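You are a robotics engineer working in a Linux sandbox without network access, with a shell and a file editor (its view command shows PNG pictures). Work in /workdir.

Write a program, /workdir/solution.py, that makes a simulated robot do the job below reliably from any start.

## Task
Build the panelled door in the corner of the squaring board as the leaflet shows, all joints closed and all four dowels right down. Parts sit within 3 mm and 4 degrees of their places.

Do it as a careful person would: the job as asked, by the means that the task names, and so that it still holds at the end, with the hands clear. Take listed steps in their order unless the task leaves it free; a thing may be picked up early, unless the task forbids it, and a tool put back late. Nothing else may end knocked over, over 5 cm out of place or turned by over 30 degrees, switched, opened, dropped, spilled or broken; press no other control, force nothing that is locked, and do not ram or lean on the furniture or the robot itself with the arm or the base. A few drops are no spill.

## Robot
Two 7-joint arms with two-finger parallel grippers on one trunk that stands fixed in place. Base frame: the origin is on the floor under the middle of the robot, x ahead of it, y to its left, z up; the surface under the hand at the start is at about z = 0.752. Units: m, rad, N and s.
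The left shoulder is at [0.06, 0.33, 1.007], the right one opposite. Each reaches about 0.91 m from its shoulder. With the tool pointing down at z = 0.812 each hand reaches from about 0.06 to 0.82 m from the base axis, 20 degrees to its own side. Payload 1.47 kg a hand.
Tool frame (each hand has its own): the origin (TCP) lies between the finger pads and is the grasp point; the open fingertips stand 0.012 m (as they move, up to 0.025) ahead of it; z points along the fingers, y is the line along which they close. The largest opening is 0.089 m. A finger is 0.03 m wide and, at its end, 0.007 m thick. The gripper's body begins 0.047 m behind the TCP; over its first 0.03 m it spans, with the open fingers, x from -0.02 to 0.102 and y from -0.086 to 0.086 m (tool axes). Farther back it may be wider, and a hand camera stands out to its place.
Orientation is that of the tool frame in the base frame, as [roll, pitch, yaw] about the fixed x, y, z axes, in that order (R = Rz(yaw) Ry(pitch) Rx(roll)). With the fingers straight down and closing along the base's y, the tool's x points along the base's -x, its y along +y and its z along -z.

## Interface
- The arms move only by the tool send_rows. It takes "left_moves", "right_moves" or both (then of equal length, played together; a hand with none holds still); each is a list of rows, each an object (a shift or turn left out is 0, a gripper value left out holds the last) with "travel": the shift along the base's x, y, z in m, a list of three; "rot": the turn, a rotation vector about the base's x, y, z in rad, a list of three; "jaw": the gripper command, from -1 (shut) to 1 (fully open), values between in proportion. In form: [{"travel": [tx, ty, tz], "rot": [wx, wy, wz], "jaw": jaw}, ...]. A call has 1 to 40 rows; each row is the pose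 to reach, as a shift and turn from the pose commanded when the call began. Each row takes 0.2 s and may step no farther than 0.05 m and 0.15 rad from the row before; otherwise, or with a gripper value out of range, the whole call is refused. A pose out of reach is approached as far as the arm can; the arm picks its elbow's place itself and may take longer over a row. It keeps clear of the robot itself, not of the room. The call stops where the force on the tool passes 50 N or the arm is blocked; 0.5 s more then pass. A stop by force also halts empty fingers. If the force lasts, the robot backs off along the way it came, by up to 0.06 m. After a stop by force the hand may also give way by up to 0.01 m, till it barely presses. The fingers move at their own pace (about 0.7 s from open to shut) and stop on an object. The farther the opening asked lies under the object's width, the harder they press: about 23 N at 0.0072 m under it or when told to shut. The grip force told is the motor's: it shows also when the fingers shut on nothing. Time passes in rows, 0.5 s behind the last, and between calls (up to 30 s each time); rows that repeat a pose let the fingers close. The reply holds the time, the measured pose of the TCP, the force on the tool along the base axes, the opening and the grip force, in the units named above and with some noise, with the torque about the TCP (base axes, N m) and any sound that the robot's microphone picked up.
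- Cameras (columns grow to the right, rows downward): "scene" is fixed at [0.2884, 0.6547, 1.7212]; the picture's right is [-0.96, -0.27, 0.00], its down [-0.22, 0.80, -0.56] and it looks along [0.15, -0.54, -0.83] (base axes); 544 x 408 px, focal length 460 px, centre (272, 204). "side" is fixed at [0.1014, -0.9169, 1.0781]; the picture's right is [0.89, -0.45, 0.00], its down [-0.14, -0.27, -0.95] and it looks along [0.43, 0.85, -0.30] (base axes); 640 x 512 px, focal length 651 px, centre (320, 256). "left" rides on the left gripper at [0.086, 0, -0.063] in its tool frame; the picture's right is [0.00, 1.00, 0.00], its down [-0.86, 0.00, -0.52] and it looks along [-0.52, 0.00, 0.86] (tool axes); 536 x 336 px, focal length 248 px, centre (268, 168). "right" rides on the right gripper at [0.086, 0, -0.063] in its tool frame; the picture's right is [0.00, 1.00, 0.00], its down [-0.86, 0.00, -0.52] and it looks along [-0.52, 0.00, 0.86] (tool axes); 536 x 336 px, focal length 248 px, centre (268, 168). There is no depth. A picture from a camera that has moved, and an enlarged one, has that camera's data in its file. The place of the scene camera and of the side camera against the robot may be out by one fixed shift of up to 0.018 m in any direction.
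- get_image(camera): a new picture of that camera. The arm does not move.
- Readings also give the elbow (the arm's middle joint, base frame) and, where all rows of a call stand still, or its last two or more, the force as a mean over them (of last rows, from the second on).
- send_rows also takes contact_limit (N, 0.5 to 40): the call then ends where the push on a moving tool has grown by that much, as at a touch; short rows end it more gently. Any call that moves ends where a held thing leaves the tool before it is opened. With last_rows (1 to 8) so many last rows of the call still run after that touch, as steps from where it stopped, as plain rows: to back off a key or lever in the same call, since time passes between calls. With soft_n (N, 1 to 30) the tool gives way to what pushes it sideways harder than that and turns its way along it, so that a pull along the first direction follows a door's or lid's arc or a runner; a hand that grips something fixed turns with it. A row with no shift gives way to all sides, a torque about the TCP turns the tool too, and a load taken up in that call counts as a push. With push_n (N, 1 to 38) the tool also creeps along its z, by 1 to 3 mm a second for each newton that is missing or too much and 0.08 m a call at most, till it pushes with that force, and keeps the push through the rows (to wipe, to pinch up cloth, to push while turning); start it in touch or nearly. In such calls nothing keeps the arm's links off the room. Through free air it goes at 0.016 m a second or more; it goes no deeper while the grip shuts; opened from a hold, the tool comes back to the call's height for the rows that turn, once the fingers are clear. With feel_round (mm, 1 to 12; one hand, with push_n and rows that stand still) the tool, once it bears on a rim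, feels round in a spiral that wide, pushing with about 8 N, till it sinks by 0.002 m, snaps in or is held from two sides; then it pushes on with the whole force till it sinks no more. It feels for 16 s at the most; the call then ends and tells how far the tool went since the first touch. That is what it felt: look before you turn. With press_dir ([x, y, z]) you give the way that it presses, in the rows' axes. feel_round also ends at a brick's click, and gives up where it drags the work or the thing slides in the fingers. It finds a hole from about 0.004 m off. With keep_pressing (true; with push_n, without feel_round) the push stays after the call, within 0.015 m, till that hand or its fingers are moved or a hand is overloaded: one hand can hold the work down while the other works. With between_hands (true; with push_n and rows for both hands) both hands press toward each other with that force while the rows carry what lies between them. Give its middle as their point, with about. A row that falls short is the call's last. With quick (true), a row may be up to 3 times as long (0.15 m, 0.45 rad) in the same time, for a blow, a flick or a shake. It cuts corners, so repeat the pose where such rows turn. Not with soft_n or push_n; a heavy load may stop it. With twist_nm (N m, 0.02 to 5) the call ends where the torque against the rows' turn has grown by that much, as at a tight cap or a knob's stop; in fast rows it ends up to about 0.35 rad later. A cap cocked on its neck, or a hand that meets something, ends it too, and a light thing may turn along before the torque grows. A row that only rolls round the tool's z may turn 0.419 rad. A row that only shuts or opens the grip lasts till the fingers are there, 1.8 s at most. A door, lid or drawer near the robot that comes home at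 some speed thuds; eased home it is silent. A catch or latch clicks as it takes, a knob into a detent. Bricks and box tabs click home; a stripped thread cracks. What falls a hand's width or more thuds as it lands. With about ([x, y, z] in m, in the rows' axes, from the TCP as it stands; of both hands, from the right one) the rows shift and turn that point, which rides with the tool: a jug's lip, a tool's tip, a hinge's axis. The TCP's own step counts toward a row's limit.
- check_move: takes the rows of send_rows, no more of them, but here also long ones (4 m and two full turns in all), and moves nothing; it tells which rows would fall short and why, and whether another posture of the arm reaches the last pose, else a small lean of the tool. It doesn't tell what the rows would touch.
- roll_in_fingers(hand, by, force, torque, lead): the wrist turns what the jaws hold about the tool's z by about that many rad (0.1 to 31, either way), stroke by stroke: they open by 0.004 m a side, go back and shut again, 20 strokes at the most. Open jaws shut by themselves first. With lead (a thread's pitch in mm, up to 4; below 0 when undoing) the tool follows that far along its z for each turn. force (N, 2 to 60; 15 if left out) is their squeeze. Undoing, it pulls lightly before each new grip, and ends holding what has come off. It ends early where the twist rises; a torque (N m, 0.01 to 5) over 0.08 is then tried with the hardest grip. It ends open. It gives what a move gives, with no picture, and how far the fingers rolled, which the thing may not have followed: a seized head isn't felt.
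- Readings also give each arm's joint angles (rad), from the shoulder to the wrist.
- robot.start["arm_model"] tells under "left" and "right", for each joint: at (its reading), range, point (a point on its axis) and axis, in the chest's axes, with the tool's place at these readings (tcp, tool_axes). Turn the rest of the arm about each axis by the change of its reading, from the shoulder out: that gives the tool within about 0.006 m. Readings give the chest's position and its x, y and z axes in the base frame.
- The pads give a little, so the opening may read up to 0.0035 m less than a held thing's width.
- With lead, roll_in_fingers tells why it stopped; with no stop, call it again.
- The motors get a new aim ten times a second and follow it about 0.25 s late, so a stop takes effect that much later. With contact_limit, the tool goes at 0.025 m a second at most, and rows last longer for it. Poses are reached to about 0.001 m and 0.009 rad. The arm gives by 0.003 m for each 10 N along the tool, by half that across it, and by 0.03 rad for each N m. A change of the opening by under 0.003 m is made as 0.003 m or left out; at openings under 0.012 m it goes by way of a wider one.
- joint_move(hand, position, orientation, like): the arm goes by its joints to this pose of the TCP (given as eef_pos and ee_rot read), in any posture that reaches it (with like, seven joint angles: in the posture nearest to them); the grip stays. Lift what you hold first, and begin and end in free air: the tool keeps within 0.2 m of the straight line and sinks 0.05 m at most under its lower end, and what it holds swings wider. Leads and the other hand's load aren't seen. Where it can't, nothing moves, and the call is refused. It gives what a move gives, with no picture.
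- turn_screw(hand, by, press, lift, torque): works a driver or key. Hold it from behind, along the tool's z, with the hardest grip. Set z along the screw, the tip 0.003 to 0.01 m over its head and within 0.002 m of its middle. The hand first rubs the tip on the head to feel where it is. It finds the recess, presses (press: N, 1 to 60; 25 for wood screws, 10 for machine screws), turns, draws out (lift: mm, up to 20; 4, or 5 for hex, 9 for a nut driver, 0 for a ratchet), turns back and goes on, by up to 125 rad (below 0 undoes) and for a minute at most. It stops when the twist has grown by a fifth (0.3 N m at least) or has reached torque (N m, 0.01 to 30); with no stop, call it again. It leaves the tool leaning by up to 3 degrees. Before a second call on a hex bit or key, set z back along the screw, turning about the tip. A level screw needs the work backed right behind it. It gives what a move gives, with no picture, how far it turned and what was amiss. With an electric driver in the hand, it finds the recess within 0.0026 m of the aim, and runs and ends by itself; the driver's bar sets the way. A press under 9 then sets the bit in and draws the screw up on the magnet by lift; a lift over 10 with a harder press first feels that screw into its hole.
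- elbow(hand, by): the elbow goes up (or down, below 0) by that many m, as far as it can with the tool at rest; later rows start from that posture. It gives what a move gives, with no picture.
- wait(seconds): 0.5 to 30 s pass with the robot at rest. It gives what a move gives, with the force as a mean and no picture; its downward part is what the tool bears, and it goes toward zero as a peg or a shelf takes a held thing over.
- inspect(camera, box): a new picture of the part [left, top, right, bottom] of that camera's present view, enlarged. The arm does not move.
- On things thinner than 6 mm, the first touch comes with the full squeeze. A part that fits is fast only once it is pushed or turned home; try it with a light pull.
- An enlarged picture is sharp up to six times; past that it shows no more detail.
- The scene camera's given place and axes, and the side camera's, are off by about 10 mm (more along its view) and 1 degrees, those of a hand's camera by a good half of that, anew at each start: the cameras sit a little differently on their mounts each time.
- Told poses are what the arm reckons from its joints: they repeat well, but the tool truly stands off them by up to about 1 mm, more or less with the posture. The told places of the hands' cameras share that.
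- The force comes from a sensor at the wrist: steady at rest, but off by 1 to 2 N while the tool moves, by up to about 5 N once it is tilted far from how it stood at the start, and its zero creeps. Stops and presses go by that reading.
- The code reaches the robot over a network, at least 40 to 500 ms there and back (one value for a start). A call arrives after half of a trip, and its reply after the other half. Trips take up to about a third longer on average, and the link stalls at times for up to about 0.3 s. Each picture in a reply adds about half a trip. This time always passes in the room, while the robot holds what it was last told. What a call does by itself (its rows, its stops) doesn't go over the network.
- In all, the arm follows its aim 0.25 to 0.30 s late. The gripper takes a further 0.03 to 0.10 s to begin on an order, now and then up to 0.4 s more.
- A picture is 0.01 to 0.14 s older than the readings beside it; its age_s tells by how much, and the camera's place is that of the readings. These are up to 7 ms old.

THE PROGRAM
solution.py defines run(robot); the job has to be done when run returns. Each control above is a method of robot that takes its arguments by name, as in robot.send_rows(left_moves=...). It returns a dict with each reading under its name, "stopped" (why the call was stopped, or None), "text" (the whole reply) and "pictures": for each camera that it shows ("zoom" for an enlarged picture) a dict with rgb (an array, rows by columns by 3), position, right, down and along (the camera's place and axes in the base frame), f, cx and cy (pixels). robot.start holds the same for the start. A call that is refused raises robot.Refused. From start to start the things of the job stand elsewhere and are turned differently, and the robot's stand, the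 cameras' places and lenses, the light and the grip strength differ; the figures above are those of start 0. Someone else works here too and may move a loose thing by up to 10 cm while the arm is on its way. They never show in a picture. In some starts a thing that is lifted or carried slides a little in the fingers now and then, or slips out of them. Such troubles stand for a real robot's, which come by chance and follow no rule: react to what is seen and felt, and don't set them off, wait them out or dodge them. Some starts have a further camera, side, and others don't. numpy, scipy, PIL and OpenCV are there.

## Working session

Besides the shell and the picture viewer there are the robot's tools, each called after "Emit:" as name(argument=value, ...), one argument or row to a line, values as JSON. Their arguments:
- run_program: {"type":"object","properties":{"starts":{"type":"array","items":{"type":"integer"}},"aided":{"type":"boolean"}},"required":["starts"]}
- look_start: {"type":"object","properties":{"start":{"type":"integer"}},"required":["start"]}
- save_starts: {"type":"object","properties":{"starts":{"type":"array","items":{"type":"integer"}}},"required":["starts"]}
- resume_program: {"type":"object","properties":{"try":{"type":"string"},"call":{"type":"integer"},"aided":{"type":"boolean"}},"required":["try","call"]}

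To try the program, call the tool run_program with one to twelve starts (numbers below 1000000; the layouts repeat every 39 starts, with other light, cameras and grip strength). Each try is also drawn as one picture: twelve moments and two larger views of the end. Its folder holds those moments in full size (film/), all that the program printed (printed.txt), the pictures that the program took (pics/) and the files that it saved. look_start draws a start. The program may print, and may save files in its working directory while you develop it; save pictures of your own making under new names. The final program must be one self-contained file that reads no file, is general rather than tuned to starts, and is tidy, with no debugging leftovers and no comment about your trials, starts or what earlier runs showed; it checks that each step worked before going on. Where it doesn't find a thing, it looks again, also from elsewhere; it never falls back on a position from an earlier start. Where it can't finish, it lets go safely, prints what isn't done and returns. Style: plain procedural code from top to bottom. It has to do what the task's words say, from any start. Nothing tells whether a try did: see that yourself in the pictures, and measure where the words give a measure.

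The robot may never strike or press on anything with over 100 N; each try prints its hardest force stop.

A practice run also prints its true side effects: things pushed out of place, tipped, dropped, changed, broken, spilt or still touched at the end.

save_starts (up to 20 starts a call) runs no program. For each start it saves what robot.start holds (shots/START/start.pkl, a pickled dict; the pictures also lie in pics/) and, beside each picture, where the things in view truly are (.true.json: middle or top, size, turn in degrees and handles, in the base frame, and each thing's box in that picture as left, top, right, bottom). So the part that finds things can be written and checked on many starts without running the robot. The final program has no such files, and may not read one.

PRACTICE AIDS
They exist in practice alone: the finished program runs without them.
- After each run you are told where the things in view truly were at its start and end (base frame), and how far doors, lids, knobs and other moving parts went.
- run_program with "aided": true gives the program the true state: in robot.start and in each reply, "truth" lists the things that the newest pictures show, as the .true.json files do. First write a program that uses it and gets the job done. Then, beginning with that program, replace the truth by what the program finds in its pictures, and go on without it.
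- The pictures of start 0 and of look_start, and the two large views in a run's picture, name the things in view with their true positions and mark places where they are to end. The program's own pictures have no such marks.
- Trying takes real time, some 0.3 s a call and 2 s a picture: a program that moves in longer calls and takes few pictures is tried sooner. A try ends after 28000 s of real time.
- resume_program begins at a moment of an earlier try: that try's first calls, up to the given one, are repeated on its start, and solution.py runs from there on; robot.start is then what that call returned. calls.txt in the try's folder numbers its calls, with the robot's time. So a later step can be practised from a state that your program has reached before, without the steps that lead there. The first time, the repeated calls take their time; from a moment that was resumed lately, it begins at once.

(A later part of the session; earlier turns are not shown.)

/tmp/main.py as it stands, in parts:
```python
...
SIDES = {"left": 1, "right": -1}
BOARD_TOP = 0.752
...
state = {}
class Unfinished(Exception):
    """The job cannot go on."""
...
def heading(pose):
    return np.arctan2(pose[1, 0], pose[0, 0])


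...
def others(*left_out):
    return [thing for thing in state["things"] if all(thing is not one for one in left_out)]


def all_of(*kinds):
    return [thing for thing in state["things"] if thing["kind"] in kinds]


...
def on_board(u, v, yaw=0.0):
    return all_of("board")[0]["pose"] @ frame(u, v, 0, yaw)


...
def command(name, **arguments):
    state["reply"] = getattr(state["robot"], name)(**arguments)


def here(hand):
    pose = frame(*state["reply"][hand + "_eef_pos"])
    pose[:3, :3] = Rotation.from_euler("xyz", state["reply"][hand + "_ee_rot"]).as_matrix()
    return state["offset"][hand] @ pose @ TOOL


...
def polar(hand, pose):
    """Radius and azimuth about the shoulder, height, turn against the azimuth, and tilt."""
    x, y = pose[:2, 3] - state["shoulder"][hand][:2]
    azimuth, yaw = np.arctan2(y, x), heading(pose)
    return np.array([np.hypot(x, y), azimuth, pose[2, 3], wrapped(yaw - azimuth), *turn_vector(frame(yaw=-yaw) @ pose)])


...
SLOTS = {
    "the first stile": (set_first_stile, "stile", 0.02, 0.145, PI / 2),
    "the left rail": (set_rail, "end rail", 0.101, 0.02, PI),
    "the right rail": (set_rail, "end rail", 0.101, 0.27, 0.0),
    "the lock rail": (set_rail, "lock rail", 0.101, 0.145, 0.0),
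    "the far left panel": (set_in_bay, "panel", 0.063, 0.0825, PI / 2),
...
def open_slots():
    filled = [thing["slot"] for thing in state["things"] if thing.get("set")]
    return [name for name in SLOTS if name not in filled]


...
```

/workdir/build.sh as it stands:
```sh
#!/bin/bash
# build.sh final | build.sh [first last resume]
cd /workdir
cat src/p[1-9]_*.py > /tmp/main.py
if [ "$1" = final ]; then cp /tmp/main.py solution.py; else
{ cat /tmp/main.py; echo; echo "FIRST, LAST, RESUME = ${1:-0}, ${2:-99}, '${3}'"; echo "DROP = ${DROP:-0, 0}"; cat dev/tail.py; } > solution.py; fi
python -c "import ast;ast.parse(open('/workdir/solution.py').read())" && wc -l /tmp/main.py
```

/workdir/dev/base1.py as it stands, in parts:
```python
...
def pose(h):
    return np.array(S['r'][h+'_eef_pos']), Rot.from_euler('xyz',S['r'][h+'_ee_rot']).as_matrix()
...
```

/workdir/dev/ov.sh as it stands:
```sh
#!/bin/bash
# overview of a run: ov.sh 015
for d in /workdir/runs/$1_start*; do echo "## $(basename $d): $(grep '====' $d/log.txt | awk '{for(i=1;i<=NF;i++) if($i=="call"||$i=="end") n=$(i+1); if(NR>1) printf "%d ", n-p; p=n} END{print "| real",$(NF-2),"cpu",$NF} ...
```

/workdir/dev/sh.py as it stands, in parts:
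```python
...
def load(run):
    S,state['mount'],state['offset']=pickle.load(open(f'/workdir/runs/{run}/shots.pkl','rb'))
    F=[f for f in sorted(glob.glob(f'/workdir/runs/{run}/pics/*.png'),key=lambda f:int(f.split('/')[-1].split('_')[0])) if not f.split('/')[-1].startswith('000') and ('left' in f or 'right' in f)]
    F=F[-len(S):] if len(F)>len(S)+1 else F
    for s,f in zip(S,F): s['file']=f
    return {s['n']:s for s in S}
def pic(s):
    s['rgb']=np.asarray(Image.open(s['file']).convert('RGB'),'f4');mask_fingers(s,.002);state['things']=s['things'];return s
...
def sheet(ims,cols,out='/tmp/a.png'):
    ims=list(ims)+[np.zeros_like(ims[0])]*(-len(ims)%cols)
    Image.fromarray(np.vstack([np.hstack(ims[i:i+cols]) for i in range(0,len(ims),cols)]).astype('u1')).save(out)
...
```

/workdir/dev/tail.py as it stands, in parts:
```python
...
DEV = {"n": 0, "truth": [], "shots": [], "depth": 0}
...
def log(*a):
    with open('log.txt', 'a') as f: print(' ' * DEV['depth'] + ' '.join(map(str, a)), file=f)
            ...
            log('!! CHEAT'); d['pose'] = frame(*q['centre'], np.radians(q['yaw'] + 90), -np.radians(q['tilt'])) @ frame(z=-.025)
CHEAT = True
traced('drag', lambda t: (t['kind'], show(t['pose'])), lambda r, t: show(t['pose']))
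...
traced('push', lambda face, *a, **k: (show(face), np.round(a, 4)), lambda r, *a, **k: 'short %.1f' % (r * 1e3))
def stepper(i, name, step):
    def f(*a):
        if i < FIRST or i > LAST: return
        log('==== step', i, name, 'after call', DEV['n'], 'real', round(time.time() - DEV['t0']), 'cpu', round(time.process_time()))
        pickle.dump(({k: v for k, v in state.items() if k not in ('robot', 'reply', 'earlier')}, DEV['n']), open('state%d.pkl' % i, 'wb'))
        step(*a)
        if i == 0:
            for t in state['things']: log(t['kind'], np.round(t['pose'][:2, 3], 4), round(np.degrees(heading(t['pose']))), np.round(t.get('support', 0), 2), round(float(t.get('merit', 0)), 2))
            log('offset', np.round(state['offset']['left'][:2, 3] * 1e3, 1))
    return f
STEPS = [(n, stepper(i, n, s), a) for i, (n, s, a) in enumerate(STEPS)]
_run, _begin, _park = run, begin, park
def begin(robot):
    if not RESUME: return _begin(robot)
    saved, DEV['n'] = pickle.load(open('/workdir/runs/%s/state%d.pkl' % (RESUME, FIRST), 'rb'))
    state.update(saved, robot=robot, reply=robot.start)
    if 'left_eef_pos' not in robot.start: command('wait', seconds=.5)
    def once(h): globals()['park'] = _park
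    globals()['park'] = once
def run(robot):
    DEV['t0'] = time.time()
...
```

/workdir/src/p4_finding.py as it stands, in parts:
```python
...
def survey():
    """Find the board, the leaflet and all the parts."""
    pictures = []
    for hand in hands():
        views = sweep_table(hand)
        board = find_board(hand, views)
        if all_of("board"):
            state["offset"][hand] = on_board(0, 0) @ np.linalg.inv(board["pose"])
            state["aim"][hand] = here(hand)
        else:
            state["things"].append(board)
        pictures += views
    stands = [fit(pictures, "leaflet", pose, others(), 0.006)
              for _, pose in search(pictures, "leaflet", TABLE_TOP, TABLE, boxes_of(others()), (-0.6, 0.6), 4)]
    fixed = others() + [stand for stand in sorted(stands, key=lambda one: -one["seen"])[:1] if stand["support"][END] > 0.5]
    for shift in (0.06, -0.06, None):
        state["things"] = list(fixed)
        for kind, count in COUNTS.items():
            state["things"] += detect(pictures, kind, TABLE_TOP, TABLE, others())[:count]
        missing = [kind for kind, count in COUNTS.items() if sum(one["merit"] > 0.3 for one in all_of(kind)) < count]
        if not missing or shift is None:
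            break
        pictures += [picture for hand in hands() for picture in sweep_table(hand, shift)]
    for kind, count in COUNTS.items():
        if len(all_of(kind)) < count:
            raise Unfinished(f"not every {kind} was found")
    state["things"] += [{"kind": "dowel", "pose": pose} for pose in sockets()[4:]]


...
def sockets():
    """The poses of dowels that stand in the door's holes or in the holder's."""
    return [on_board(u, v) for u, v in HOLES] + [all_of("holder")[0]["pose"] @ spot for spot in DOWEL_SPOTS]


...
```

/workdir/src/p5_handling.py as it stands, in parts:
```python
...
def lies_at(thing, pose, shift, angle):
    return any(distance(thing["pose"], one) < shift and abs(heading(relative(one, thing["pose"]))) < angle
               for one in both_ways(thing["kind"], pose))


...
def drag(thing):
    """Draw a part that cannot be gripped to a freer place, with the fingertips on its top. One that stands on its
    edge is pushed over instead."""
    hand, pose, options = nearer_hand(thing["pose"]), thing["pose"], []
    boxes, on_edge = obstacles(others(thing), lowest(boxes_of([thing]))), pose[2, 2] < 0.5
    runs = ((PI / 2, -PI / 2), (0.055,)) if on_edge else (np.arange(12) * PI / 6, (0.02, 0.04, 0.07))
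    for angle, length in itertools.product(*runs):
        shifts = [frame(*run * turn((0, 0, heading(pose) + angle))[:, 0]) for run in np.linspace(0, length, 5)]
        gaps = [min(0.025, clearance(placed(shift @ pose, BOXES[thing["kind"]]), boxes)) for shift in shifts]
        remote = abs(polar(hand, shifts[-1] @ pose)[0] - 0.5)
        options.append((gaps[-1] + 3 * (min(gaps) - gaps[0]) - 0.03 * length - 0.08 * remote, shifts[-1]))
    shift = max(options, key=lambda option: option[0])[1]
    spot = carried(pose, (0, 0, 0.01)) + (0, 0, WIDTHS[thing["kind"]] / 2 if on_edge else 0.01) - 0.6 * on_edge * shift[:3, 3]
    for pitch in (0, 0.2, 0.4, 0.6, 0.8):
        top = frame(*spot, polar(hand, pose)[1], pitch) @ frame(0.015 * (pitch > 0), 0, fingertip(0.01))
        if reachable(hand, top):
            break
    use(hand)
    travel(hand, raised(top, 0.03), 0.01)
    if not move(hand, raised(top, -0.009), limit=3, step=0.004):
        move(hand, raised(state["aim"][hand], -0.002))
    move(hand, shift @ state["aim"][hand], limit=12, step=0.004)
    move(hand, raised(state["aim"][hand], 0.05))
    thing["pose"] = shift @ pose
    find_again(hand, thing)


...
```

```bash
cd /workdir && python - <<'E'
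p='dev/tail.py'; s=open(p).read()
a=s.index("def stepper(i, name, step):"); b=s.index("_run, _begin, _park")
new='''def mark(i, name):
    log('==== step', i, name, 'after call', DEV['n'], 'real', round(time.time() - DEV['t0']), 'cpu', round(time.process_time()))
    keep = {k: v for k, v in state.items() if k not in ('robot', 'reply')}
    if 'earlier' in keep:
        if not os.path.exists('earlier.pkl'): pickle.dump(keep['earlier'], open('earlier.pkl', 'wb'))
        keep['earlier'] = None
    pickle.dump((keep, DEV['n']), open('state%d.pkl' % DEV['n'], 'wb'))
_survey, _fill, _check, _review, _fit = survey, fill, check_door, review, fit
def survey():
    if RESUME: return
    mark(0, 'survey'); _survey()
    for t in state['things']: log(t['kind'], np.round(t['pose'][:2, 3], 4), round(np.degrees(heading(t['pose']))), np.round(t.get('support', 0), 2), round(float(t.get('merit', 0)), 2))
    log('offset', np.round(state['offset']['left'][:2, 3] * 1e3, 1))
def fill(name):
    i = 1 + list(SLOTS).index(name)
    if i > LAST: raise Unfinished('last step')
    mark(i, name); _fill(name)
    if name in open_slots(): log('!! NOT SET', name)
def check_door():
    mark(16, 'check'); _check()
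def review():
    seen = []
    def spyfit(*a, **k):
        r = _fit(*a, **k)
        if len(a) > 4 and a[4] == 0.003: seen.append(r)
        return r
    globals()['fit'] = spyfit
    try: _review()
    finally: globals()['fit'] = _fit
    log('review', ' '.join('%s%.2f' % (t['kind'][0], np.nan_to_num(t['support'], nan=1).min()) for t in seen))
if os.environ.get('X') or FORCE:
    _plan = plan
    def plan(thing, goals, start=None):
        if thing['kind'] in FORCE and not thing.get('dragged') and thing['pose'][2, 3] < BOARD_TOP - .005 and goals[0][2, 3] > 0 and DEV.get('fetching'): return None
        return _plan(thing, goals, start)
    _drag, _fetch = drag, fetch
    def drag(t): t['dragged'] = True; _drag(t)
    def fetch(*a):
        DEV['fetching'] = True
        try: _fetch(*a)
        finally: DEV['fetching'] = False
'''
s=s[:a]+new+s[b:]
s=s.replace("""open('/workdir/runs/%s/state%d.pkl' % (RESUME, FIRST), 'rb'))
    state.update(saved, robot=robot, reply=robot.start)
    if 'left_eef_pos' not in robot.start: command('wait', seconds=.5)
""","""open('/workdir/runs/%s/state%d.pkl' % (RESUME, FIRST), 'rb'))
    state.update(saved, robot=robot, reply=robot.start)
    if 'earlier' in state: state['earlier'] = pickle.load(open('/workdir/runs/%s/earlier.pkl' % RESUME, 'rb'))
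    command('wait', seconds=.5)
    state['aim'] = {hand: here(hand) for hand in SIDES}
""").replace("CHEAT = True","CHEAT = False").replace("os.environ.get('X') or FORCE","FORCE")
open(p,'w').write(s)
p='build.sh'; s=open(p).read()
s=s.replace('echo "DROP = ${DROP:-0, 0}";','echo "DROP = ${DROP:-0, 0}"; echo "FORCE = [${FORCE}]";').replace('[first last resume]','[resume-call last-step resume-dir]')
open(p,'w').write(s)
E
cat > /tmp/t.py <<'E'
exec(open('/workdir/dev/sh.py').read().split("if __name__")[0])
S=load('019_start19');N=[n for n in S if n>=168][:3];print(N)
P=[pic(S[n]) for n in N];state['things']=P[0]['things']
for q in P[0]['truth']:
    if 'rail' in q['name']: print(q['name'],q['centre'],q['yaw'],q['tilt'])
sheet([p['rgb'] for p in P],3)
E
python /tmp/t.py; FORCE="'end rail','panel','muntin','stile'" ./build.sh 0 7
```

```text
[168, 172, 176]
end rail [0.458, 0.352, 0.76] -49.0 90
end rail [0.452, 0.504, 0.75] 95.0 0
lock rail [0.711, -0.392, 0.75] 98.0 0
1522 /tmp/main.py
```

View /tmp/a.png

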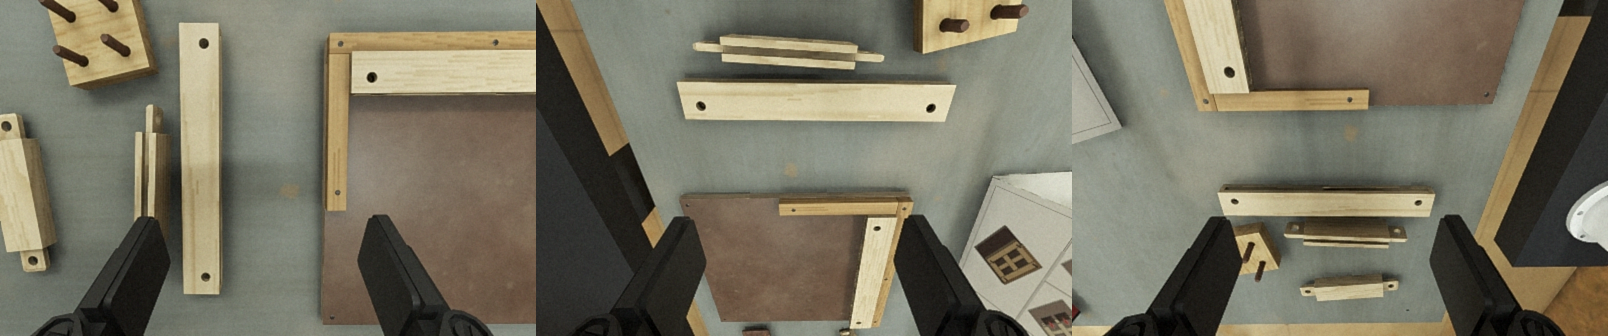

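Emit:
run_program(
  starts=[1,4],
  aided=true,
)

```text
start 1: the program ran to its end; ended at 501 s after 233 calls; force stops 0; side effects: door rail0 on the floor; picture: runs/020_start1/film.png
truly, at the start (base frame, m): door stile middle [0.671, 0.164, 0.75], turned -178.0 degrees; end rail middle [0.422, 0.062, 0.75], turned -178.0 degrees; short muntin middle [0.421, -0.179, 0.75], turned -96.0 degrees; raised panel middle [0.561, -0.297, 0.75], turned -96.0 degrees; raised panel middle [0.462, -0.295, 0.75], turned -87.0 degrees; door stile middle [0.605, 0.244, 0.75], turned 3.0 degrees; end rail middle [0.643, 0.506, 0.75], turned 113.0 degrees; short muntin middle [0.743, -0.417, 0.75], turned 107.0 degrees; raised panel middle [0.641, -0.519, 0.75], turned 82.0 degrees; raised panel middle [0.529, -0.529, 0.75], turned 61.0 degrees; lock rail middle [0.719, -0.259, 0.75], turned 115.0 degrees; walnut dowel middle [0.591, 0.385, 0.771], turned -87.0 degrees; walnut dowel middle [0.635, 0.388, 0.771], turned -87.0 degrees; walnut dowel middle [0.594, 0.342, 0.771], turned -87.0 degrees; walnut dowel middle [0.638, 0.344, 0.771], turned -87.0 degrees; peg holder middle [0.615, 0.365, 0.752], turned -87.0 degrees
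truly, at the end (base frame, m): door stile middle [0.726, -0.05, 0.762], turned -90.0 degrees; end rail middle [0.417, -0.013, 0.01], turned -117.0 degrees; short muntin middle [0.421, -0.179, 0.75], turned -96.0 degrees; raised panel middle [0.561, -0.297, 0.75], turned -96.0 degrees; raised panel middle [0.462, -0.295, 0.75], turned -87.0 degrees; door stile middle [0.605, 0.244, 0.75], turned 3.0 degrees; end rail middle [0.645, 0.075, 0.762], turned -90.0 degrees; short muntin middle [0.743, -0.417, 0.75], turned 107.0 degrees; raised panel middle [0.641, -0.519, 0.75], turned 82.0 degrees; raised panel middle [0.529, -0.529, 0.75], turned 61.0 degrees; lock rail middle [0.719, -0.259, 0.75], turned 115.0 degrees; walnut dowel middle [0.591, 0.385, 0.771], turned -87.0 degrees; walnut dowel middle [0.635, 0.388, 0.771], turned -87.0 degrees; walnut dowel middle [0.594, 0.342, 0.771], turned -87.0 degrees; walnut dowel middle [0.638, 0.344, 0.771], turned -87.0 degrees; peg holder middle [0.615, 0.365, 0.752], turned -87.0 degrees
Stopped: the end rail is lost. Not done: the right rail, the lock rail, the far left panel, the far right panel, the left muntin, the right muntin, the near left panel, the near right panel, the second stile, the near right dowel, the far right dowel, the near left dowel, the far left dowel.

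start 4: the program ran to its end; ended at 735 s after 468 calls; force stops 0; side effects: none; picture: runs/020_start4/film.png
truly, at the start (base frame, m): door stile middle [0.533, 0.218, 0.75], turned 5.0 degrees; end rail middle [0.504, 0.393, 0.75], turned -85.0 degrees; short muntin middle [0.703, -0.231, 0.75], turned -78.0 degrees; raised panel middle [0.525, -0.241, 0.75], turned -102.0 degrees; raised panel middle [0.414, -0.216, 0.75], turned -132.0 degrees; door stile middle [0.587, 0.302, 0.75], turned 0.0 degrees; end rail middle [0.637, 0.515, 0.75], turned -87.0 degrees; short muntin middle [0.637, -0.402, 0.75], turned -59.0 degrees; raised panel middle [0.524, -0.385, 0.75], turned -102.0 degrees; raised panel middle [0.418, -0.337, 0.75], turned -89.0 degrees; lock rail middle [0.789, -0.366, 0.75], turned 163.0 degrees; walnut dowel middle [0.732, 0.446, 0.771], turned -111.0 degrees; walnut dowel middle [0.773, 0.43, 0.771], turned -111.0 degrees; walnut dowel middle [0.716, 0.405, 0.771], turned -111.0 degrees; walnut dowel middle [0.757, 0.389, 0.771], turned -111.0 degrees; peg holder middle [0.745, 0.418, 0.752], turned -111.0 degrees
truly, at the end (base frame, m): door stile middle [0.676, 0.0, 0.762], turned -90.0 degrees; end rail middle [0.595, 0.125, 0.762], turned -90.0 degrees; short muntin middle [0.596, 0.062, 0.762], turned 90.0 degrees; raised panel middle [0.634, -0.063, 0.762], turned -89.0 degrees; raised panel middle [0.634, 0.062, 0.762], turned -90.0 degrees; door stile middle [0.587, 0.302, 0.75], turned 0.0 degrees; end rail middle [0.595, -0.125, 0.762], turned 90.0 degrees; short muntin middle [0.637, -0.402, 0.75], turned -59.0 degrees; raised panel middle [0.524, -0.385, 0.75], turned -102.0 degrees; raised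 panel middle [0.418, -0.337, 0.75], turned -89.0 degrees; lock rail middle [0.595, -0.002, 0.762], turned 92.0 degrees; walnut dowel middle [0.732, 0.446, 0.771], turned -111.0 degrees; walnut dowel middle [0.773, 0.43, 0.771], turned -111.0 degrees; walnut dowel middle [0.716, 0.405, 0.771], turned -111.0 degrees; walnut dowel middle [0.757, 0.389, 0.771], turned -111.0 degrees
Stopped: last step. Not done: the right muntin, the near left panel, the near right panel, the second stile, the near right dowel, the far right dowel, the near left dowel, the far left dowel.
```

```bash
cd /workdir && dev/ov.sh 020; grep -E "drag|review" runs/020_start*/log.txt | cut -c1-170; grep -A22 ">drag ('end rail'" runs/020_start1/log.txt | sed 's/ j3,5,7 [-0-9. ]* t / t /' | cut -c1-150 | tail -26
```

```text
## 020_start1: 59 59 64 49 | real 612 cpu 103
 s1 <find_again ('(658.2 170.5 740.0 -177.6)', 'tilt 0', 'truth-est(-0.8 -0.4 0.0 1 tilt 0)')
 s2 <find_again ('(585.7 481.9 740.0 -157.0)', 'tilt 0', 'truth-est(-0.3 0.0 0.0 0 tilt 0)')
 s3 #206 l 2 L (388.5 0.4 832.8 -36.4) F [-0.1, -0.2, -0.4] w 0.0105 0.0 t 418.3 heard: thud
 s3 confirm False end rail (386.6 -2.3 740.0 -89.0) moved 3.3 [0.08 0.03 0.02] 0.19 truth-est(11.3 30.2 -740.0 62 tilt 0)
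 s3 confirm False end rail (384.4 -1.1 740.0 -90.3) moved 4.2 [0.17 0.1 0.06] 0.42 truth-est(11.7 32.7 -740.0 63 tilt 0)
Stopped: the end rail is lost. Not done: the right rail, the lock rail, the far left panel, the far right panel, the left muntin, the right muntin, the near left panel, the near right panel, the second stile, the near right dowel, the far right dowel, the near left dowel, the far left dowel.
## 020_start4: 60 58 63 68 35 58 57 67 | real 920 cpu 84
 s1 <find_again ('(546.4 218.9 740.0 5.2)', 'tilt 0', 'truth-est(0.6 0.0 0.0 -0 tilt 0)')
 s2 <find_again ('(536.5 396.4 740.0 4.8)', 'tilt 0', 'truth-est(0.5 -0.5 0.0 0 tilt 0)')
 s3 confirm False end rail (571.0 513.2 740.0 3.0) moved 4.7 [1. 0.1 0.06] 2.18 truth-est(4.0 -0.4 0.0 0 tilt 0)
 s3 <find_again ('(575.1 513.4 740.0 3.0)', 'tilt 0', 'truth-est(-0.1 -0.4 0.0 0 tilt 0)')
 s5 confirm False panel (349.2 -240.8 740.0 48.1) moved 3.5 [0.81 0.37 nan] 2.0 truth-est(6.8 -0.3 0.0 180 tilt 0)
 s5 <find_again ('(354.1 -235.4 740.0 48.1)', 'tilt 0', 'truth-est(-0.6 -0.3 0.0 180 tilt 0)')
 s6 <find_again ('(542.1 -235.3 740.0 77.8)', 'tilt 0', 'truth-est(-0.7 -0.0 0.0 -180 tilt 0)')
 s7 <find_again ('(636.4 -245.1 740.0 102.3)', 'tilt 0', 'truth-est(0.1 0.4 0.0 180 tilt 0)')
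Stopped: last step. Not done: the right muntin, the near left panel, the near right panel, the second stile, the near right dowel, the far right dowel, the near left dowel, the far left dowel.
runs/020_start1/log.txt:>drag ('stile', '(670.0 163.3 740.0 -177.6)')
runs/020_start1/log.txt:<drag (658.2 170.5 740.0 -177.6)
runs/020_start1/log.txt:review s0.94
runs/020_start1/log.txt:>drag ('end rail', '(642.4 506.0 740.0 -157.1)')
runs/020_start1/log.txt:<drag (585.7 481.9 740.0 -157.0)
runs/020_start1/log.txt:review s0.96 e1.00
runs/020_start1/log.txt:>drag ('end rail', 'B(324.3 33.3 -12.0 91.5)')
runs/020_start4/log.txt:>drag ('stile', '(532.7 218.0 740.0 5.2)')
runs/020_start4/log.txt:<drag (546.4 218.9 740.0 5.2)
runs/020_start4/log.txt:review s0.81
runs/020_start4/log.txt:>drag ('end rail', '(503.2 393.6 740.0 5.0)')
runs/020_start4/log.txt:<drag (536.5 396.4 740.0 4.8)
runs/020_start4/log.txt:review s1.00 e1.00
runs/020_start4/log.txt:>drag ('end rail', '(636.3 516.1 740.0 2.9)')
runs/020_start4/log.txt:<drag (575.1 513.4 740.0 3.0)
runs/020_start4/log.txt:review s1.00 e1.00 e1.00
runs/020_start4/log.txt:review s1.00 e1.00 e1.00 l1.00
runs/020_start4/log.txt:>drag ('panel', '(414.5 -215.9 740.0 48.0)')
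runs/020_start4/log.txt:<drag (354.1 -235.4 740.0 48.1)
runs/020_start4/log.txt:review s1.00 e0.97 e1.00 l1.00 p0.74
runs/020_start4/log.txt:>drag ('panel', '(524.7 -240.5 740.0 78.2)')
runs/020_start4/log.txt:<drag (542.1 -235.3 740.0 77.8)
runs/020_start4/log.txt:review s1.00 e0.97 e1.00 l1.00 p1.00 p0.74
runs/020_start4/log.txt:>drag ('muntin', '(703.0 -230.5 740.0 102.4)')
runs/020_start4/log.txt:<drag (636.4 -245.1 740.0 102.3)
runs/020_start4/log.txt:review s1.00 e0.97 e1.00 l1.00 m1.00 p0.98 p1.00
 #150 l J (586.0 482.1 867.5 23.0) F [-0.1, -0.3, -0.2] w 0.0885 0.2 t 309.0 
 #151 l 2 L (585.9 482.0 867.5 22.9) F [-0.3, -0.3, -0.3] w 0.0885 0.0 t 310.2 
--
>drag ('end rail', 'B(324.3 33.3 -12.0 91.5)')
 #201 l J B(324.2 32.6 63.0 143.5) F [-0.3, -0.1, -0.4] w 0.0885 0.0 t 405.5 
 #202 l 2 L B(324.3 32.5 63.1 143.6) F [-0.3, 0.3, -0.4] w 0.0105 0.0 t 407.6 
 #203 l 10 L3 B(324.6 32.2 33.0 143.7) F [-0.1, -0.1, 0.7] w 0.0105 0.0 t 410.5 stopped in row 10 (left hand): the force on the tool changed by as muc
 #204 l 1 L B(324.4 32.4 32.9 143.7) F [-1.5, 0.6, 4.3] w 0.0105 0.1 t 411.7 
 #205 l 18 L12 (388.9 1.4 784.8 -36.4) F [-0.1, 2.4, 4.6] w 0.0105 0.3 t 416.2 
 #206 l 2 L (388.5 0.4 832.8 -36.4) F [-0.1, -0.2, -0.4] w 0.0105 0.0 t 418.3  heard: thud
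 >find_again ('left', 'end rail', '(388.2 0.6 740.0 -88.6)')
  #207 l J (377.7 0.5 925.9 -0.1) F [-0.5, 0.1, -0.4] w 0.0105 0.0 t 420.8 
  #208 l 2 L (377.9 0.4 925.7 -0.1) F [-0.6, -0.1, -0.4] w 0.0889 0.0 t 422.8 
  #210 picture left
  #211 l J (387.8 64.6 956.6 90.1) F [-0.3, -0.2, 0.0] w 0.0889 0.0 t 426.8 
  #212 l 2 L (387.8 64.4 956.8 89.8) F [-0.1, -0.3, -0.2] w 0.0889 0.1 t 428.4 
  #214 picture left
  #215 l J (388.6 -63.1 956.2 -89.8) F [-0.1, 0.2, -0.2] w 0.0889 0.0 t 434.8 
  #216 l 2 L (388.4 -63.1 956.4 -89.8) F [-0.3, -0.1, -0.1] w 0.0889 0.1 t 436.1 
  #218 picture left
  confirm False end rail (386.6 -2.3 740.0 -89.0) moved 3.3 [0.08 0.03 0.02] 0.19 truth-est(11.3 30.2 -740.0 62 tilt 0)
  #219 l J (378.4 0.2 1026.8 0.1) F [0.1, -0.1, -0.2] w 0.0889 0.0 t 457.9 
  #220 l 2 L (378.4 0.5 1025.7 -0.1) F [-0.1, -0.3, -0.1] w 0.0889 0.2 t 459.2 
  #222 picture left
  #223 l J (388.5 75.3 1044.5 90.1) F [-0.2, -0.3, -0.3] w 0.0889 0.0 t 463.6 
  #224 l 2 L (388.5 75.2 1044.5 89.9) F [-0.2, -0.1, -0.3] w 0.0889 0.0 t 464.9 
```

View /workdir/runs/020_start1/film.png

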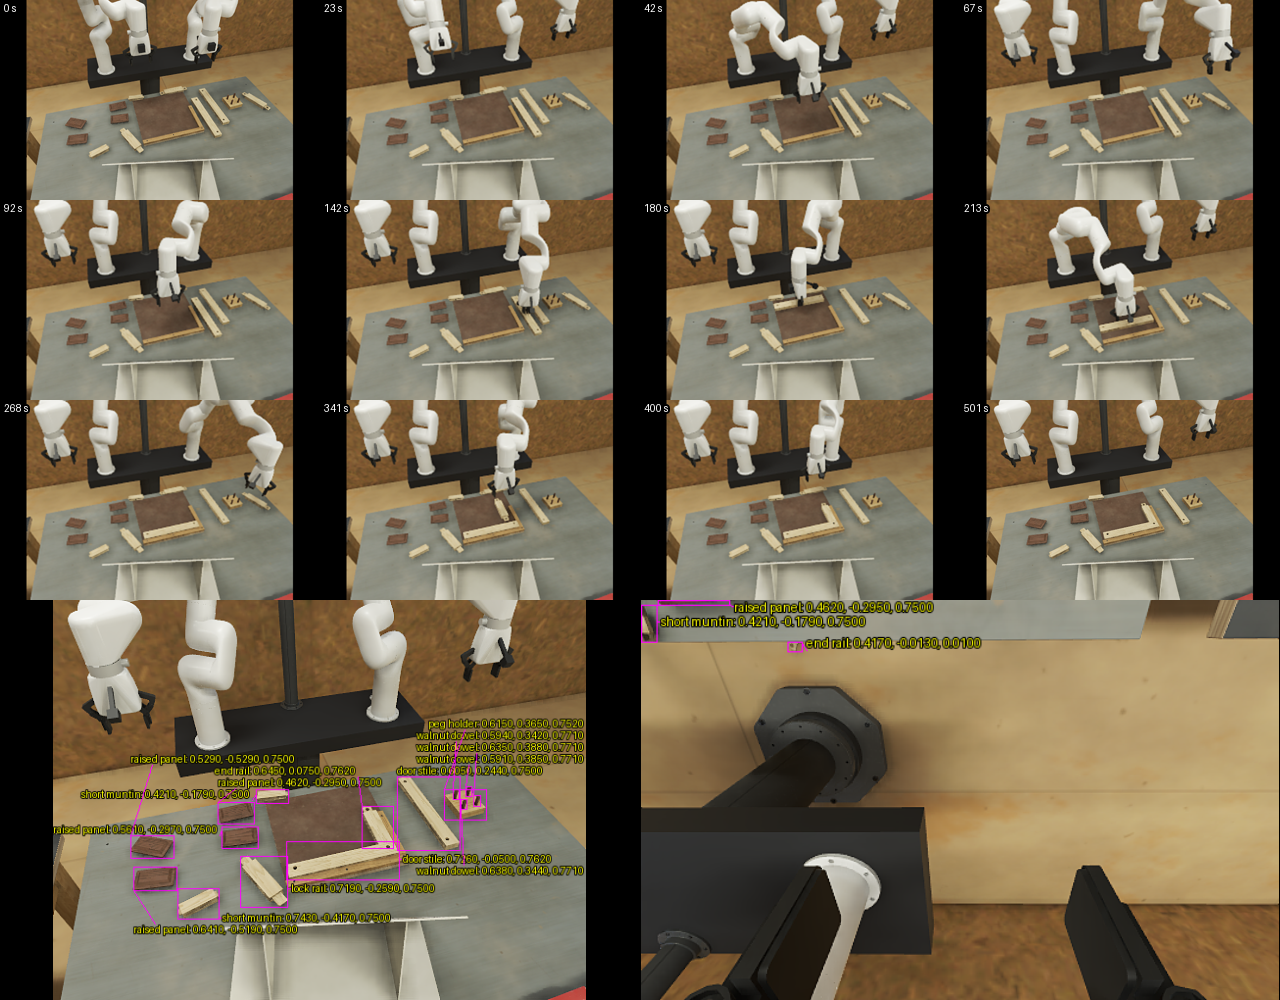

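```bash
cd /workdir && python - <<'E'
p='src/p5_handling.py'; s=open(p).read()
old=s[s.index("        remote = abs(polar"):s.index("    shift = max(options")]
new='''        remote = abs(polar(hand, shifts[-1] @ pose)[0] - 0.5)
        outside = max(0, -cv2.pointPolygonTest(state["work area"], tuple((shifts[-1] @ pose)[:2, 3]), True))
        options.append((gaps[-1] + 3 * (min(gaps) - gaps[0] - outside) - 0.03 * length - 0.08 * remote, shifts[-1]))
'''
s=s.replace(old,new)
s=s.replace('''    """Draw a part that cannot be gripped to a freer place, with the fingertips on its top. One that stands on its
    edge is pushed over instead."""''','''    """Draw a part that cannot be gripped to a freer place within the work area, with the fingertips on its top.
    One that stands on its edge is pushed over instead."""''')
open(p,'w').write(s)
p='src/p4_finding.py'; s=open(p).read()
s=s.replace('''    state["things"] += [{"kind": "dowel", "pose": pose} for pose in sockets()[4:]]
''','''    spots = [thing["pose"] for thing in others()] + [on_board(u, v) for u in (0, 0.3) for v in (0, 0.3)]
    state["work area"] = cv2.convexHull(np.float32([pose[:2, 3] for pose in spots]))
    state["things"] += [{"kind": "dowel", "pose": pose} for pose in sockets()[4:]]
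''')
open(p,'w').write(s)
E
./build.sh final
cat > dev/conv.py <<'E'
# conv.py run picture-call old-step resume-call : new-format state from an old run
exec(open('/workdir/dev/sh.py').read().split("if __name__")[0])
run,n,step,call=sys.argv[1],*map(int,sys.argv[2:5])
S=load(run);st,_=pickle.load(open(f'/workdir/runs/{run}/state{step}.pkl','rb'))
first,_=pickle.load(open(f'/workdir/runs/{run}/state1.pkl','rb'))
state.update(first)
spots=[t['pose'] for t in others() if t['kind']!='dowel']+[on_board(u,v) for u in (0,.3) for v in (0,.3)]
st['work area']=cv2.convexHull(np.float32([p[:2,3] for p in spots]))
st['things']=S[n]['things'];st['active']=S[n]['hand'];st['way']=None;state.update(st)
for t in st['things']:
    t.pop('slot',None);t.pop('set',None);t.pop('spot',None)
    for name,(f,k,u,v,y) in SLOTS.items():
        if k==t['kind'] and lies_at(t,on_board(u,v,y),.005,.1): t.update(slot=name,set=True)
name=open_slots()[0]
x,y=map(float,sys.argv[5:7]);t=min(all_of(SLOTS[name][1]),key=lambda t:np.linalg.norm(t['pose'][:2,3]-(x,y)));t['slot']=name
print(name,t['pose'][:3,3],open_slots())
pickle.dump((st,call),open(f'/workdir/runs/{run}/state{call}.pkl','wb'))
E
grep -B6 -A3 '#168 picture' runs/019_start19/log.txt | cut -c1-120; grep '====' runs/019_start19/log.txt | head -4;  grep -B6 -A1 '#420 picture' runs/019_start18/log.txt | cut -c1-120;grep '====' runs/019_start18/log.txt | sed -n 7,10p
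```

```text
1525 /tmp/main.py
 #162 l 1 L (466.9 229.3 807.9 -2.0) F [0.4, 0.2, -0.1] w 0.0504 0.0 j3,5,7 0.17 -0.03 0.23 t 293.6 
 #163 l 2 L (467.1 229.5 857.4 -2.0) F [0.1, 0.1, -0.2] w 0.0504 0.0 j3,5,7 0.17 0.00 0.20 t 294.6 
 #164 l 2 L (466.8 229.8 907.9 -2.0) F [0.1, 0.0, -0.2] w 0.0883 0.1 j3,5,7 0.17 0.02 0.19 t 295.7 
 >find_again ('left', 'end rail', '(466.8 229.3 740.0 -2.0)')
  #165 l J (456.5 229.6 925.6 0.0) F [0.3, 0.0, -0.2] w 0.0883 0.1 j3,5,7 -0.36 -0.59 0.73 t 297.2 
  #166 l 2 L (456.6 229.6 925.7 0.0) F [0.4, 0.0, -0.1] w 0.0883 0.1 j3,5,7 -0.36 -0.59 0.73 t 298.2 
  #168 picture left
  #169 l J (466.4 293.3 957.1 89.9) F [0.4, 0.1, -0.2] w 0.0883 0.0 j3,5,7 -0.00 0.00 1.65 t 301.4 
  #170 l 2 L (466.3 293.3 956.9 89.7) F [0.4, 0.0, -0.2] w 0.0883 0.0 j3,5,7 -0.00 0.00 1.65 t 302.4 
  #172 picture left
==== step 0 finding the parts after call 3 real 6 cpu 2
==== step 1 the first stile after call 62 real 194 cpu 33
==== step 2 the left rail after call 140 real 447 cpu 74
==== end 191 real 578 cpu 108
 #414 r 1 L B(219.2 95.8 73.0 -97.1) F [-0.4, 0.0, -0.1] w 0.0405 0.0 j3,5,7 0.38 -0.27 -0.48 t 761.6 
 #415 r 2 L B(219.3 96.0 122.1 -97.0) F [-0.3, 0.1, -0.1] w 0.0405 0.1 j3,5,7 0.40 -0.24 -0.50 t 762.7 
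 #416 r 2 L B(218.3 95.8 172.7 -97.0) F [-0.3, 0.4, 0.3] w 0.0887 0.1 j3,5,7 0.41 -0.21 -0.52 t 764.3 
 >find_again ('right', 'muntin', 'B(219.3 95.9 0.0 82.9)')
  #417 r J B(229.8 96.3 186.0 179.8) F [-0.2, -0.1, 1.5] w 0.0887 0.1 j3,5,7 -0.30 -0.41 1.18 t 767.2 
  #418 r 2 L B(229.7 96.1 185.9 179.9) F [-0.1, -0.2, 1.4] w 0.0887 0.1 j3,5,7 -0.30 -0.41 1.18 t 768.4 
  #420 picture right
  #421 r J B(219.0 32.0 217.0 -90.1) F [-0.3, 0.2, 0.0] w 0.0887 0.0 j3,5,7 0.06 -0.04 -0.68 t 773.1 
==== step 6 the right far panel after call 342 real 869 cpu 114
==== step 7 the left muntin after call 403 real 964 cpu 124
==== step 8 the right muntin after call 582 real 1457 cpu 245
==== step 9 the left near panel after call 625 real 1540 cpu 247
```

```bash
cd /workdir && python dev/conv.py 019_start19 168 2 164 0.4668 0.2293 && python dev/conv.py 019_start18 420 7 416 0.48 0.05 && ./build.sh 164 3 019_start19
```

```text
the left rail [0.46678035 0.22927725 0.74      ] ['the left rail', 'the right rail', 'the lock rail', 'the far left panel', 'the far right panel', 'the left muntin', 'the right muntin', 'the near left panel', 'the near right panel', 'the second stile', 'the near right dowel', 'the far right dowel', 'the near left dowel', 'the far left dowel']
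the left muntin [0.47699031 0.10082939 0.752     ] ['the left muntin', 'the right muntin', 'the near left panel', 'the near right panel', 'the second stile', 'the near right dowel', 'the far right dowel', 'the near left dowel', 'the far left dowel']
1525 /tmp/main.py
```

Emit:
resume_program(
  try="019_start19",
  call=164,
  aided=true,
)

```text
start 19: the program ran to its end; ended at 483 s after 120 calls; force stops 0; side effects: none; picture: runs/021_start19/film.png
truly, at the start (base frame, m): door stile middle [0.436, 0.22, 0.75], turned -4.0 degrees; end rail middle [0.428, 0.406, 0.75], turned -95.0 degrees; short muntin middle [0.572, -0.248, 0.75], turned -69.0 degrees; raised panel middle [0.364, -0.24, 0.75], turned -86.0 degrees; raised panel middle [0.304, -0.342, 0.75], turned 171.0 degrees; door stile middle [0.485, 0.301, 0.75], turned -1.0 degrees; end rail middle [0.452, 0.504, 0.75], turned 95.0 degrees; short muntin middle [0.488, -0.352, 0.75], turned 5.0 degrees; raised panel middle [0.514, -0.445, 0.75], turned -174.0 degrees; raised panel middle [0.379, -0.481, 0.75], turned -50.0 degrees; lock rail middle [0.711, -0.392, 0.75], turned 98.0 degrees; walnut dowel middle [0.592, 0.415, 0.771], turned -78.0 degrees; walnut dowel middle [0.634, 0.424, 0.771], turned -78.0 degrees; walnut dowel middle [0.601, 0.372, 0.771], turned -78.0 degrees; walnut dowel middle [0.644, 0.381, 0.771], turned -78.0 degrees; peg holder middle [0.618, 0.398, 0.752], turned -78.0 degrees
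truly, at the end (base frame, m): door stile middle [0.576, 0.0, 0.762], turned -90.0 degrees; end rail middle [0.495, 0.125, 0.762], turned -90.0 degrees; short muntin middle [0.572, -0.248, 0.75], turned -69.0 degrees; raised panel middle [0.364, -0.24, 0.75], turned -86.0 degrees; raised panel middle [0.304, -0.342, 0.75], turned 171.0 degrees; door stile middle [0.485, 0.301, 0.75], turned -1.0 degrees; end rail middle [0.495, -0.124, 0.762], turned 90.0 degrees; short muntin middle [0.488, -0.352, 0.75], turned 5.0 degrees; raised panel middle [0.514, -0.445, 0.75], turned -174.0 degrees; raised panel middle [0.379, -0.481, 0.75], turned -50.0 degrees; lock rail middle [0.711, -0.392, 0.75], turned 98.0 degrees; walnut dowel middle [0.592, 0.415, 0.771], turned -78.0 degrees; walnut dowel middle [0.634, 0.424, 0.771], turned -78.0 degrees; walnut dowel middle [0.601, 0.372, 0.771], turned -78.0 degrees; walnut dowel middle [0.644, 0.381, 0.771], turned -78.0 degrees; peg holder middle [0.618, 0.398, 0.752], turned -78.0 degrees
Stopped: last step. Not done: the lock rail, the far left panel, the far right panel, the left muntin, the right muntin, the near left panel, the near right panel, the second stile, the near right dowel, the far right dowel, the near left dowel, the far left dowel.
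```

```bash
cd /workdir && dev/ov.sh 021; grep -A8 ">drag" runs/021_start19/log.txt | sed 's/ j3,5,7 [-0-9. ]* t / t /' | cut -c1-150;  ./build.sh 416 8 019_start18
```

```text
## 021_start19: 75 44 | real 200 cpu 25
 s2 confirm False end rail (465.2 230.9 740.0 -2.8) moved 2.3 [0.03 0. 0. ] 0.02 truth-est(-13.0 120.6 0.0 44 tilt 90)
 s2 confirm False end rail (462.2 228.3 740.0 0.3) moved 4.7 [0.14 0. 0.06] 0.33 truth-est(-3.6 123.7 0.0 41 tilt 90)
 s2 <find_again ('(456.3 341.3 760.0 175.9)', 'tilt 90', 'truth-est(-0.9 -20.0 10.8 -180 tilt 90)')
 s2 <take False
 s2 confirm False end rail (460.4 396.2 766.3 175.9) moved 6.3 [0.17 0.12 0.06] 0.28 truth-est(-1.6 -26.3 -21.1 -1 tilt 180)
 s2 <find_again ('(458.7 374.9 740.0 176.0)', 'tilt 0', 'truth-est(-1.3 -0.2 0.0 -0 tilt 180)')
Stopped: last step. Not done: the lock rail, the far left panel, the far right panel, the left muntin, the right muntin, the near left panel, the near right panel, the second stile, the near right dowel, the far right dowel, the near left dowel, the far left dowel.
>drag ('end rail', '(456.3 341.3 760.0 175.9)')
 #181 l J (454.6 317.9 834.8 1.7) F [0.3, -0.2, -0.2] w 0.0883 0.1 t 328.7 
 #182 l 2 L (454.4 318.0 834.5 1.6) F [0.1, -0.2, -0.2] w 0.0103 0.0 t 330.3 
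 #183 l 10 L3 (454.5 318.1 796.4 1.6) F [0.3, -0.1, -0.1] w 0.0103 0.0 t 333.0 
 #184 l 14 L12 (458.2 373.3 796.1 1.7) F [0.3, -0.4, -0.1] w 0.0103 0.1 t 336.4 
 #185 l 2 L (458.0 373.4 846.5 1.6) F [0.5, -0.3, -0.1] w 0.0103 0.1 t 337.4 
 >find_again ('left', 'end rail', '(460.2 396.2 760.0 175.9)')
  #186 l J (449.5 395.9 925.7 0.0) F [0.1, -0.3, -0.2] w 0.0103 0.1 t 339.1 
  #187 l 2 L (449.7 396.1 926.0 0.0) F [0.1, -0.2, -0.3] w 0.0888 0.0 t 340.7 
1525 /tmp/main.py
```

Emit:
resume_program(
  try="019_start18",
  call=416,
  aided=true,
)

```text
start 18: the program ran to its end; ended at 1267 s after 211 calls; force stops 0; side effects: none; picture: runs/022_start18/film.png
truly, at the start (base frame, m): door stile middle [0.511, 0.266, 0.75], turned 2.0 degrees; end rail middle [0.529, 0.408, 0.75], turned -89.0 degrees; short muntin middle [0.649, -0.158, 0.75], turned 159.0 degrees; raised panel middle [0.531, -0.202, 0.75], turned -97.0 degrees; raised panel middle [0.436, -0.178, 0.75], turned -84.0 degrees; door stile middle [0.56, 0.336, 0.75], turned -1.0 degrees; end rail middle [0.522, 0.494, 0.75], turned -95.0 degrees; short muntin middle [0.597, -0.363, 0.75], turned -91.0 degrees; raised panel middle [0.499, -0.424, 0.75], turned -92.0 degrees; raised panel middle [0.409, -0.311, 0.75], turned -70.0 degrees; lock rail middle [0.706, -0.3, 0.75], turned 161.0 degrees; walnut dowel middle [0.687, 0.502, 0.771], turned -93.0 degrees; walnut dowel middle [0.731, 0.5, 0.771], turned -93.0 degrees; walnut dowel middle [0.685, 0.458, 0.771], turned -93.0 degrees; walnut dowel middle [0.729, 0.456, 0.771], turned -93.0 degrees; peg holder middle [0.708, 0.479, 0.752], turned -93.0 degrees
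truly, at the end (base frame, m): door stile middle [0.676, 0.05, 0.762], turned -90.0 degrees; end rail middle [0.595, 0.175, 0.762], turned -90.0 degrees; short muntin middle [0.419, 0.094, 0.767], turned -123.0 degrees; raised panel middle [0.634, -0.012, 0.762], turned -90.0 degrees; raised panel middle [0.634, 0.113, 0.762], turned -90.0 degrees; door stile middle [0.56, 0.336, 0.75], turned -1.0 degrees; end rail middle [0.595, -0.075, 0.762], turned 90.0 degrees; short muntin middle [0.597, -0.363, 0.75], turned -91.0 degrees; raised panel middle [0.499, -0.424, 0.75], turned -92.0 degrees; raised panel middle [0.409, -0.311, 0.75], turned -70.0 degrees; lock rail middle [0.595, 0.051, 0.762], turned 90.0 degrees; walnut dowel middle [0.687, 0.502, 0.771], turned -93.0 degrees; walnut dowel middle [0.731, 0.5, 0.771], turned -93.0 degrees; walnut dowel middle [0.685, 0.458, 0.771], turned -93.0 degrees; walnut dowel middle [0.729, 0.456, 0.771], turned -93.0 degrees
Stopped: the muntin could not be brought to the board. Not done: the left muntin, the right muntin, the near left panel, the near right panel, the second stile, the near right dowel, the far right dowel, the near left dowel, the far left dowel.
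```

```bash
cd /workdir && grep -E "drag|<find_ag" runs/022_start18/log.txt | cut -c1-130 | head -14;  grep -A6 ">drag" runs/022_start18/log.txt | sed 's/ j3,5,7 [-0-9. ]* t / t /' | cut -c1-150 | head -24; grep picture runs/022_start18/log.txt | head -12 | tr '\n' ' '
```

```text
 <find_again ('B(232.7 124.3 15.0 -105.2)', 'tilt 90', 'truth-est(-1.8 -15.0 10.2 -180 tilt 90)')
>drag ('muntin', 'B(232.7 124.3 15.0 -105.2)')
 <find_again ('B(275.9 102.5 15.0 -122.5)', 'tilt 90', 'truth-est(-0.5 -15.0 10.6 -180 tilt 90)')
<drag B(275.9 102.5 15.0 -122.5)
>drag ('muntin', 'B(275.9 102.5 15.0 -122.5)')
 <find_again ('B(236.4 127.9 15.0 -123.2)', 'tilt 90', 'truth-est(-1.2 -15.0 10.5 -180 tilt 90)')
<drag B(236.4 127.9 15.0 -123.2)
>drag ('muntin', 'B(236.4 127.9 15.0 -123.2)')
 <find_again ('B(277.6 101.5 15.0 -122.9)', 'tilt 90', 'truth-est(-1.6 -15.0 10.8 180 tilt 90)')
<drag B(277.6 101.5 15.0 -122.9)
>drag ('muntin', 'B(277.6 101.5 15.0 -122.9)')
 <find_again ('B(238.6 127.2 15.0 -123.2)', 'tilt 90', 'truth-est(-0.9 -15.0 10.5 -180 tilt 90)')
<drag B(238.6 127.2 15.0 -123.2)
>drag ('muntin', 'B(238.6 127.2 15.0 -123.2)')
>drag ('muntin', 'B(232.7 124.3 15.0 -105.2)')
 #434 r J (502.1 -306.5 988.2 -44.9) F [-0.1, 0.4, 0.2] w 0.0887 0.1 t 802.9 
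 #435 r J (330.0 -520.5 1006.4 -0.1) F [0.0, 0.6, 0.1] w 0.0887 0.0 t 805.4 
 #436 r 2 L (330.4 -520.5 1006.5 -0.1) F [-0.1, 0.5, 0.0] w 0.0887 0.0 t 806.6 
 #437 l J (480.0 357.0 926.8 -15.4) F [0.2, -0.4, 0.7] w 0.0884 0.1 t 808.3 
 #438 l J B(190.8 136.6 84.8 147.6) F [0.7, 0.1, 1.2] w 0.0884 0.1 t 809.9 
 #439 l 2 L B(191.4 136.2 84.7 147.6) F [0.1, -0.3, 0.8] w 0.0099 0.1 t 812.4 
--
>drag ('muntin', 'B(275.9 102.5 15.0 -122.5)')
 #455 l J B(295.1 89.6 85.3 146.8) F [0.0, -0.2, 1.1] w 0.0887 0.1 t 853.3 
 #456 l 2 L B(295.1 89.8 85.4 146.7) F [0.1, -0.3, 1.1] w 0.0095 0.0 t 855.0 
 #457 l 10 L3 B(295.5 90.0 45.8 146.7) F [0.0, -0.4, 0.6] w 0.0095 0.0 t 857.8 
 #458 l 14 L12 B(248.5 119.8 46.0 146.7) F [0.1, -0.1, 1.1] w 0.0095 0.0 t 861.3 
 #459 l 2 L B(248.9 119.4 96.3 146.7) F [0.3, 0.0, 0.6] w 0.0095 0.0 t 862.4 
 >find_again ('left', 'muntin', 'B(229.5 132.1 15.0 -122.5)')
--
>drag ('muntin', 'B(236.4 127.9 15.0 -123.2)')
 #472 l J B(200.6 151.8 84.8 147.1) F [0.3, 0.2, 1.0] w 0.0887 0.0 t 894.3 
 #473 l 2 L B(200.6 151.8 85.1 146.9) F [0.4, 0.2, 1.0] w 0.0105 0.1 t 896.1 
 #474 l 10 L3 B(200.6 151.1 46.0 146.9) F [0.2, 0.2, 1.0] w 0.0105 0.1 t 898.8 
 #475 l 14 L12 B(246.7 121.1 45.6 146.9) F [0.3, 0.2, 0.6] w 0.0105 0.2 t 902.3 
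 #476 l 2 L B(247.7 121.5 95.6 146.9) F [-0.1, 0.3, 0.4] w 0.0105 0.0 t 903.5 
 >find_again ('left', 'muntin', 'B(282.5 97.8 15.0 -123.2)')
--
 #421 picture right   #425 picture right   #429 picture right   #433 picture right   #446 picture left   #450 picture left   #454 picture left   #463 picture left   #467 picture left   #471 picture left   #480 picture left   #484 picture left 
```

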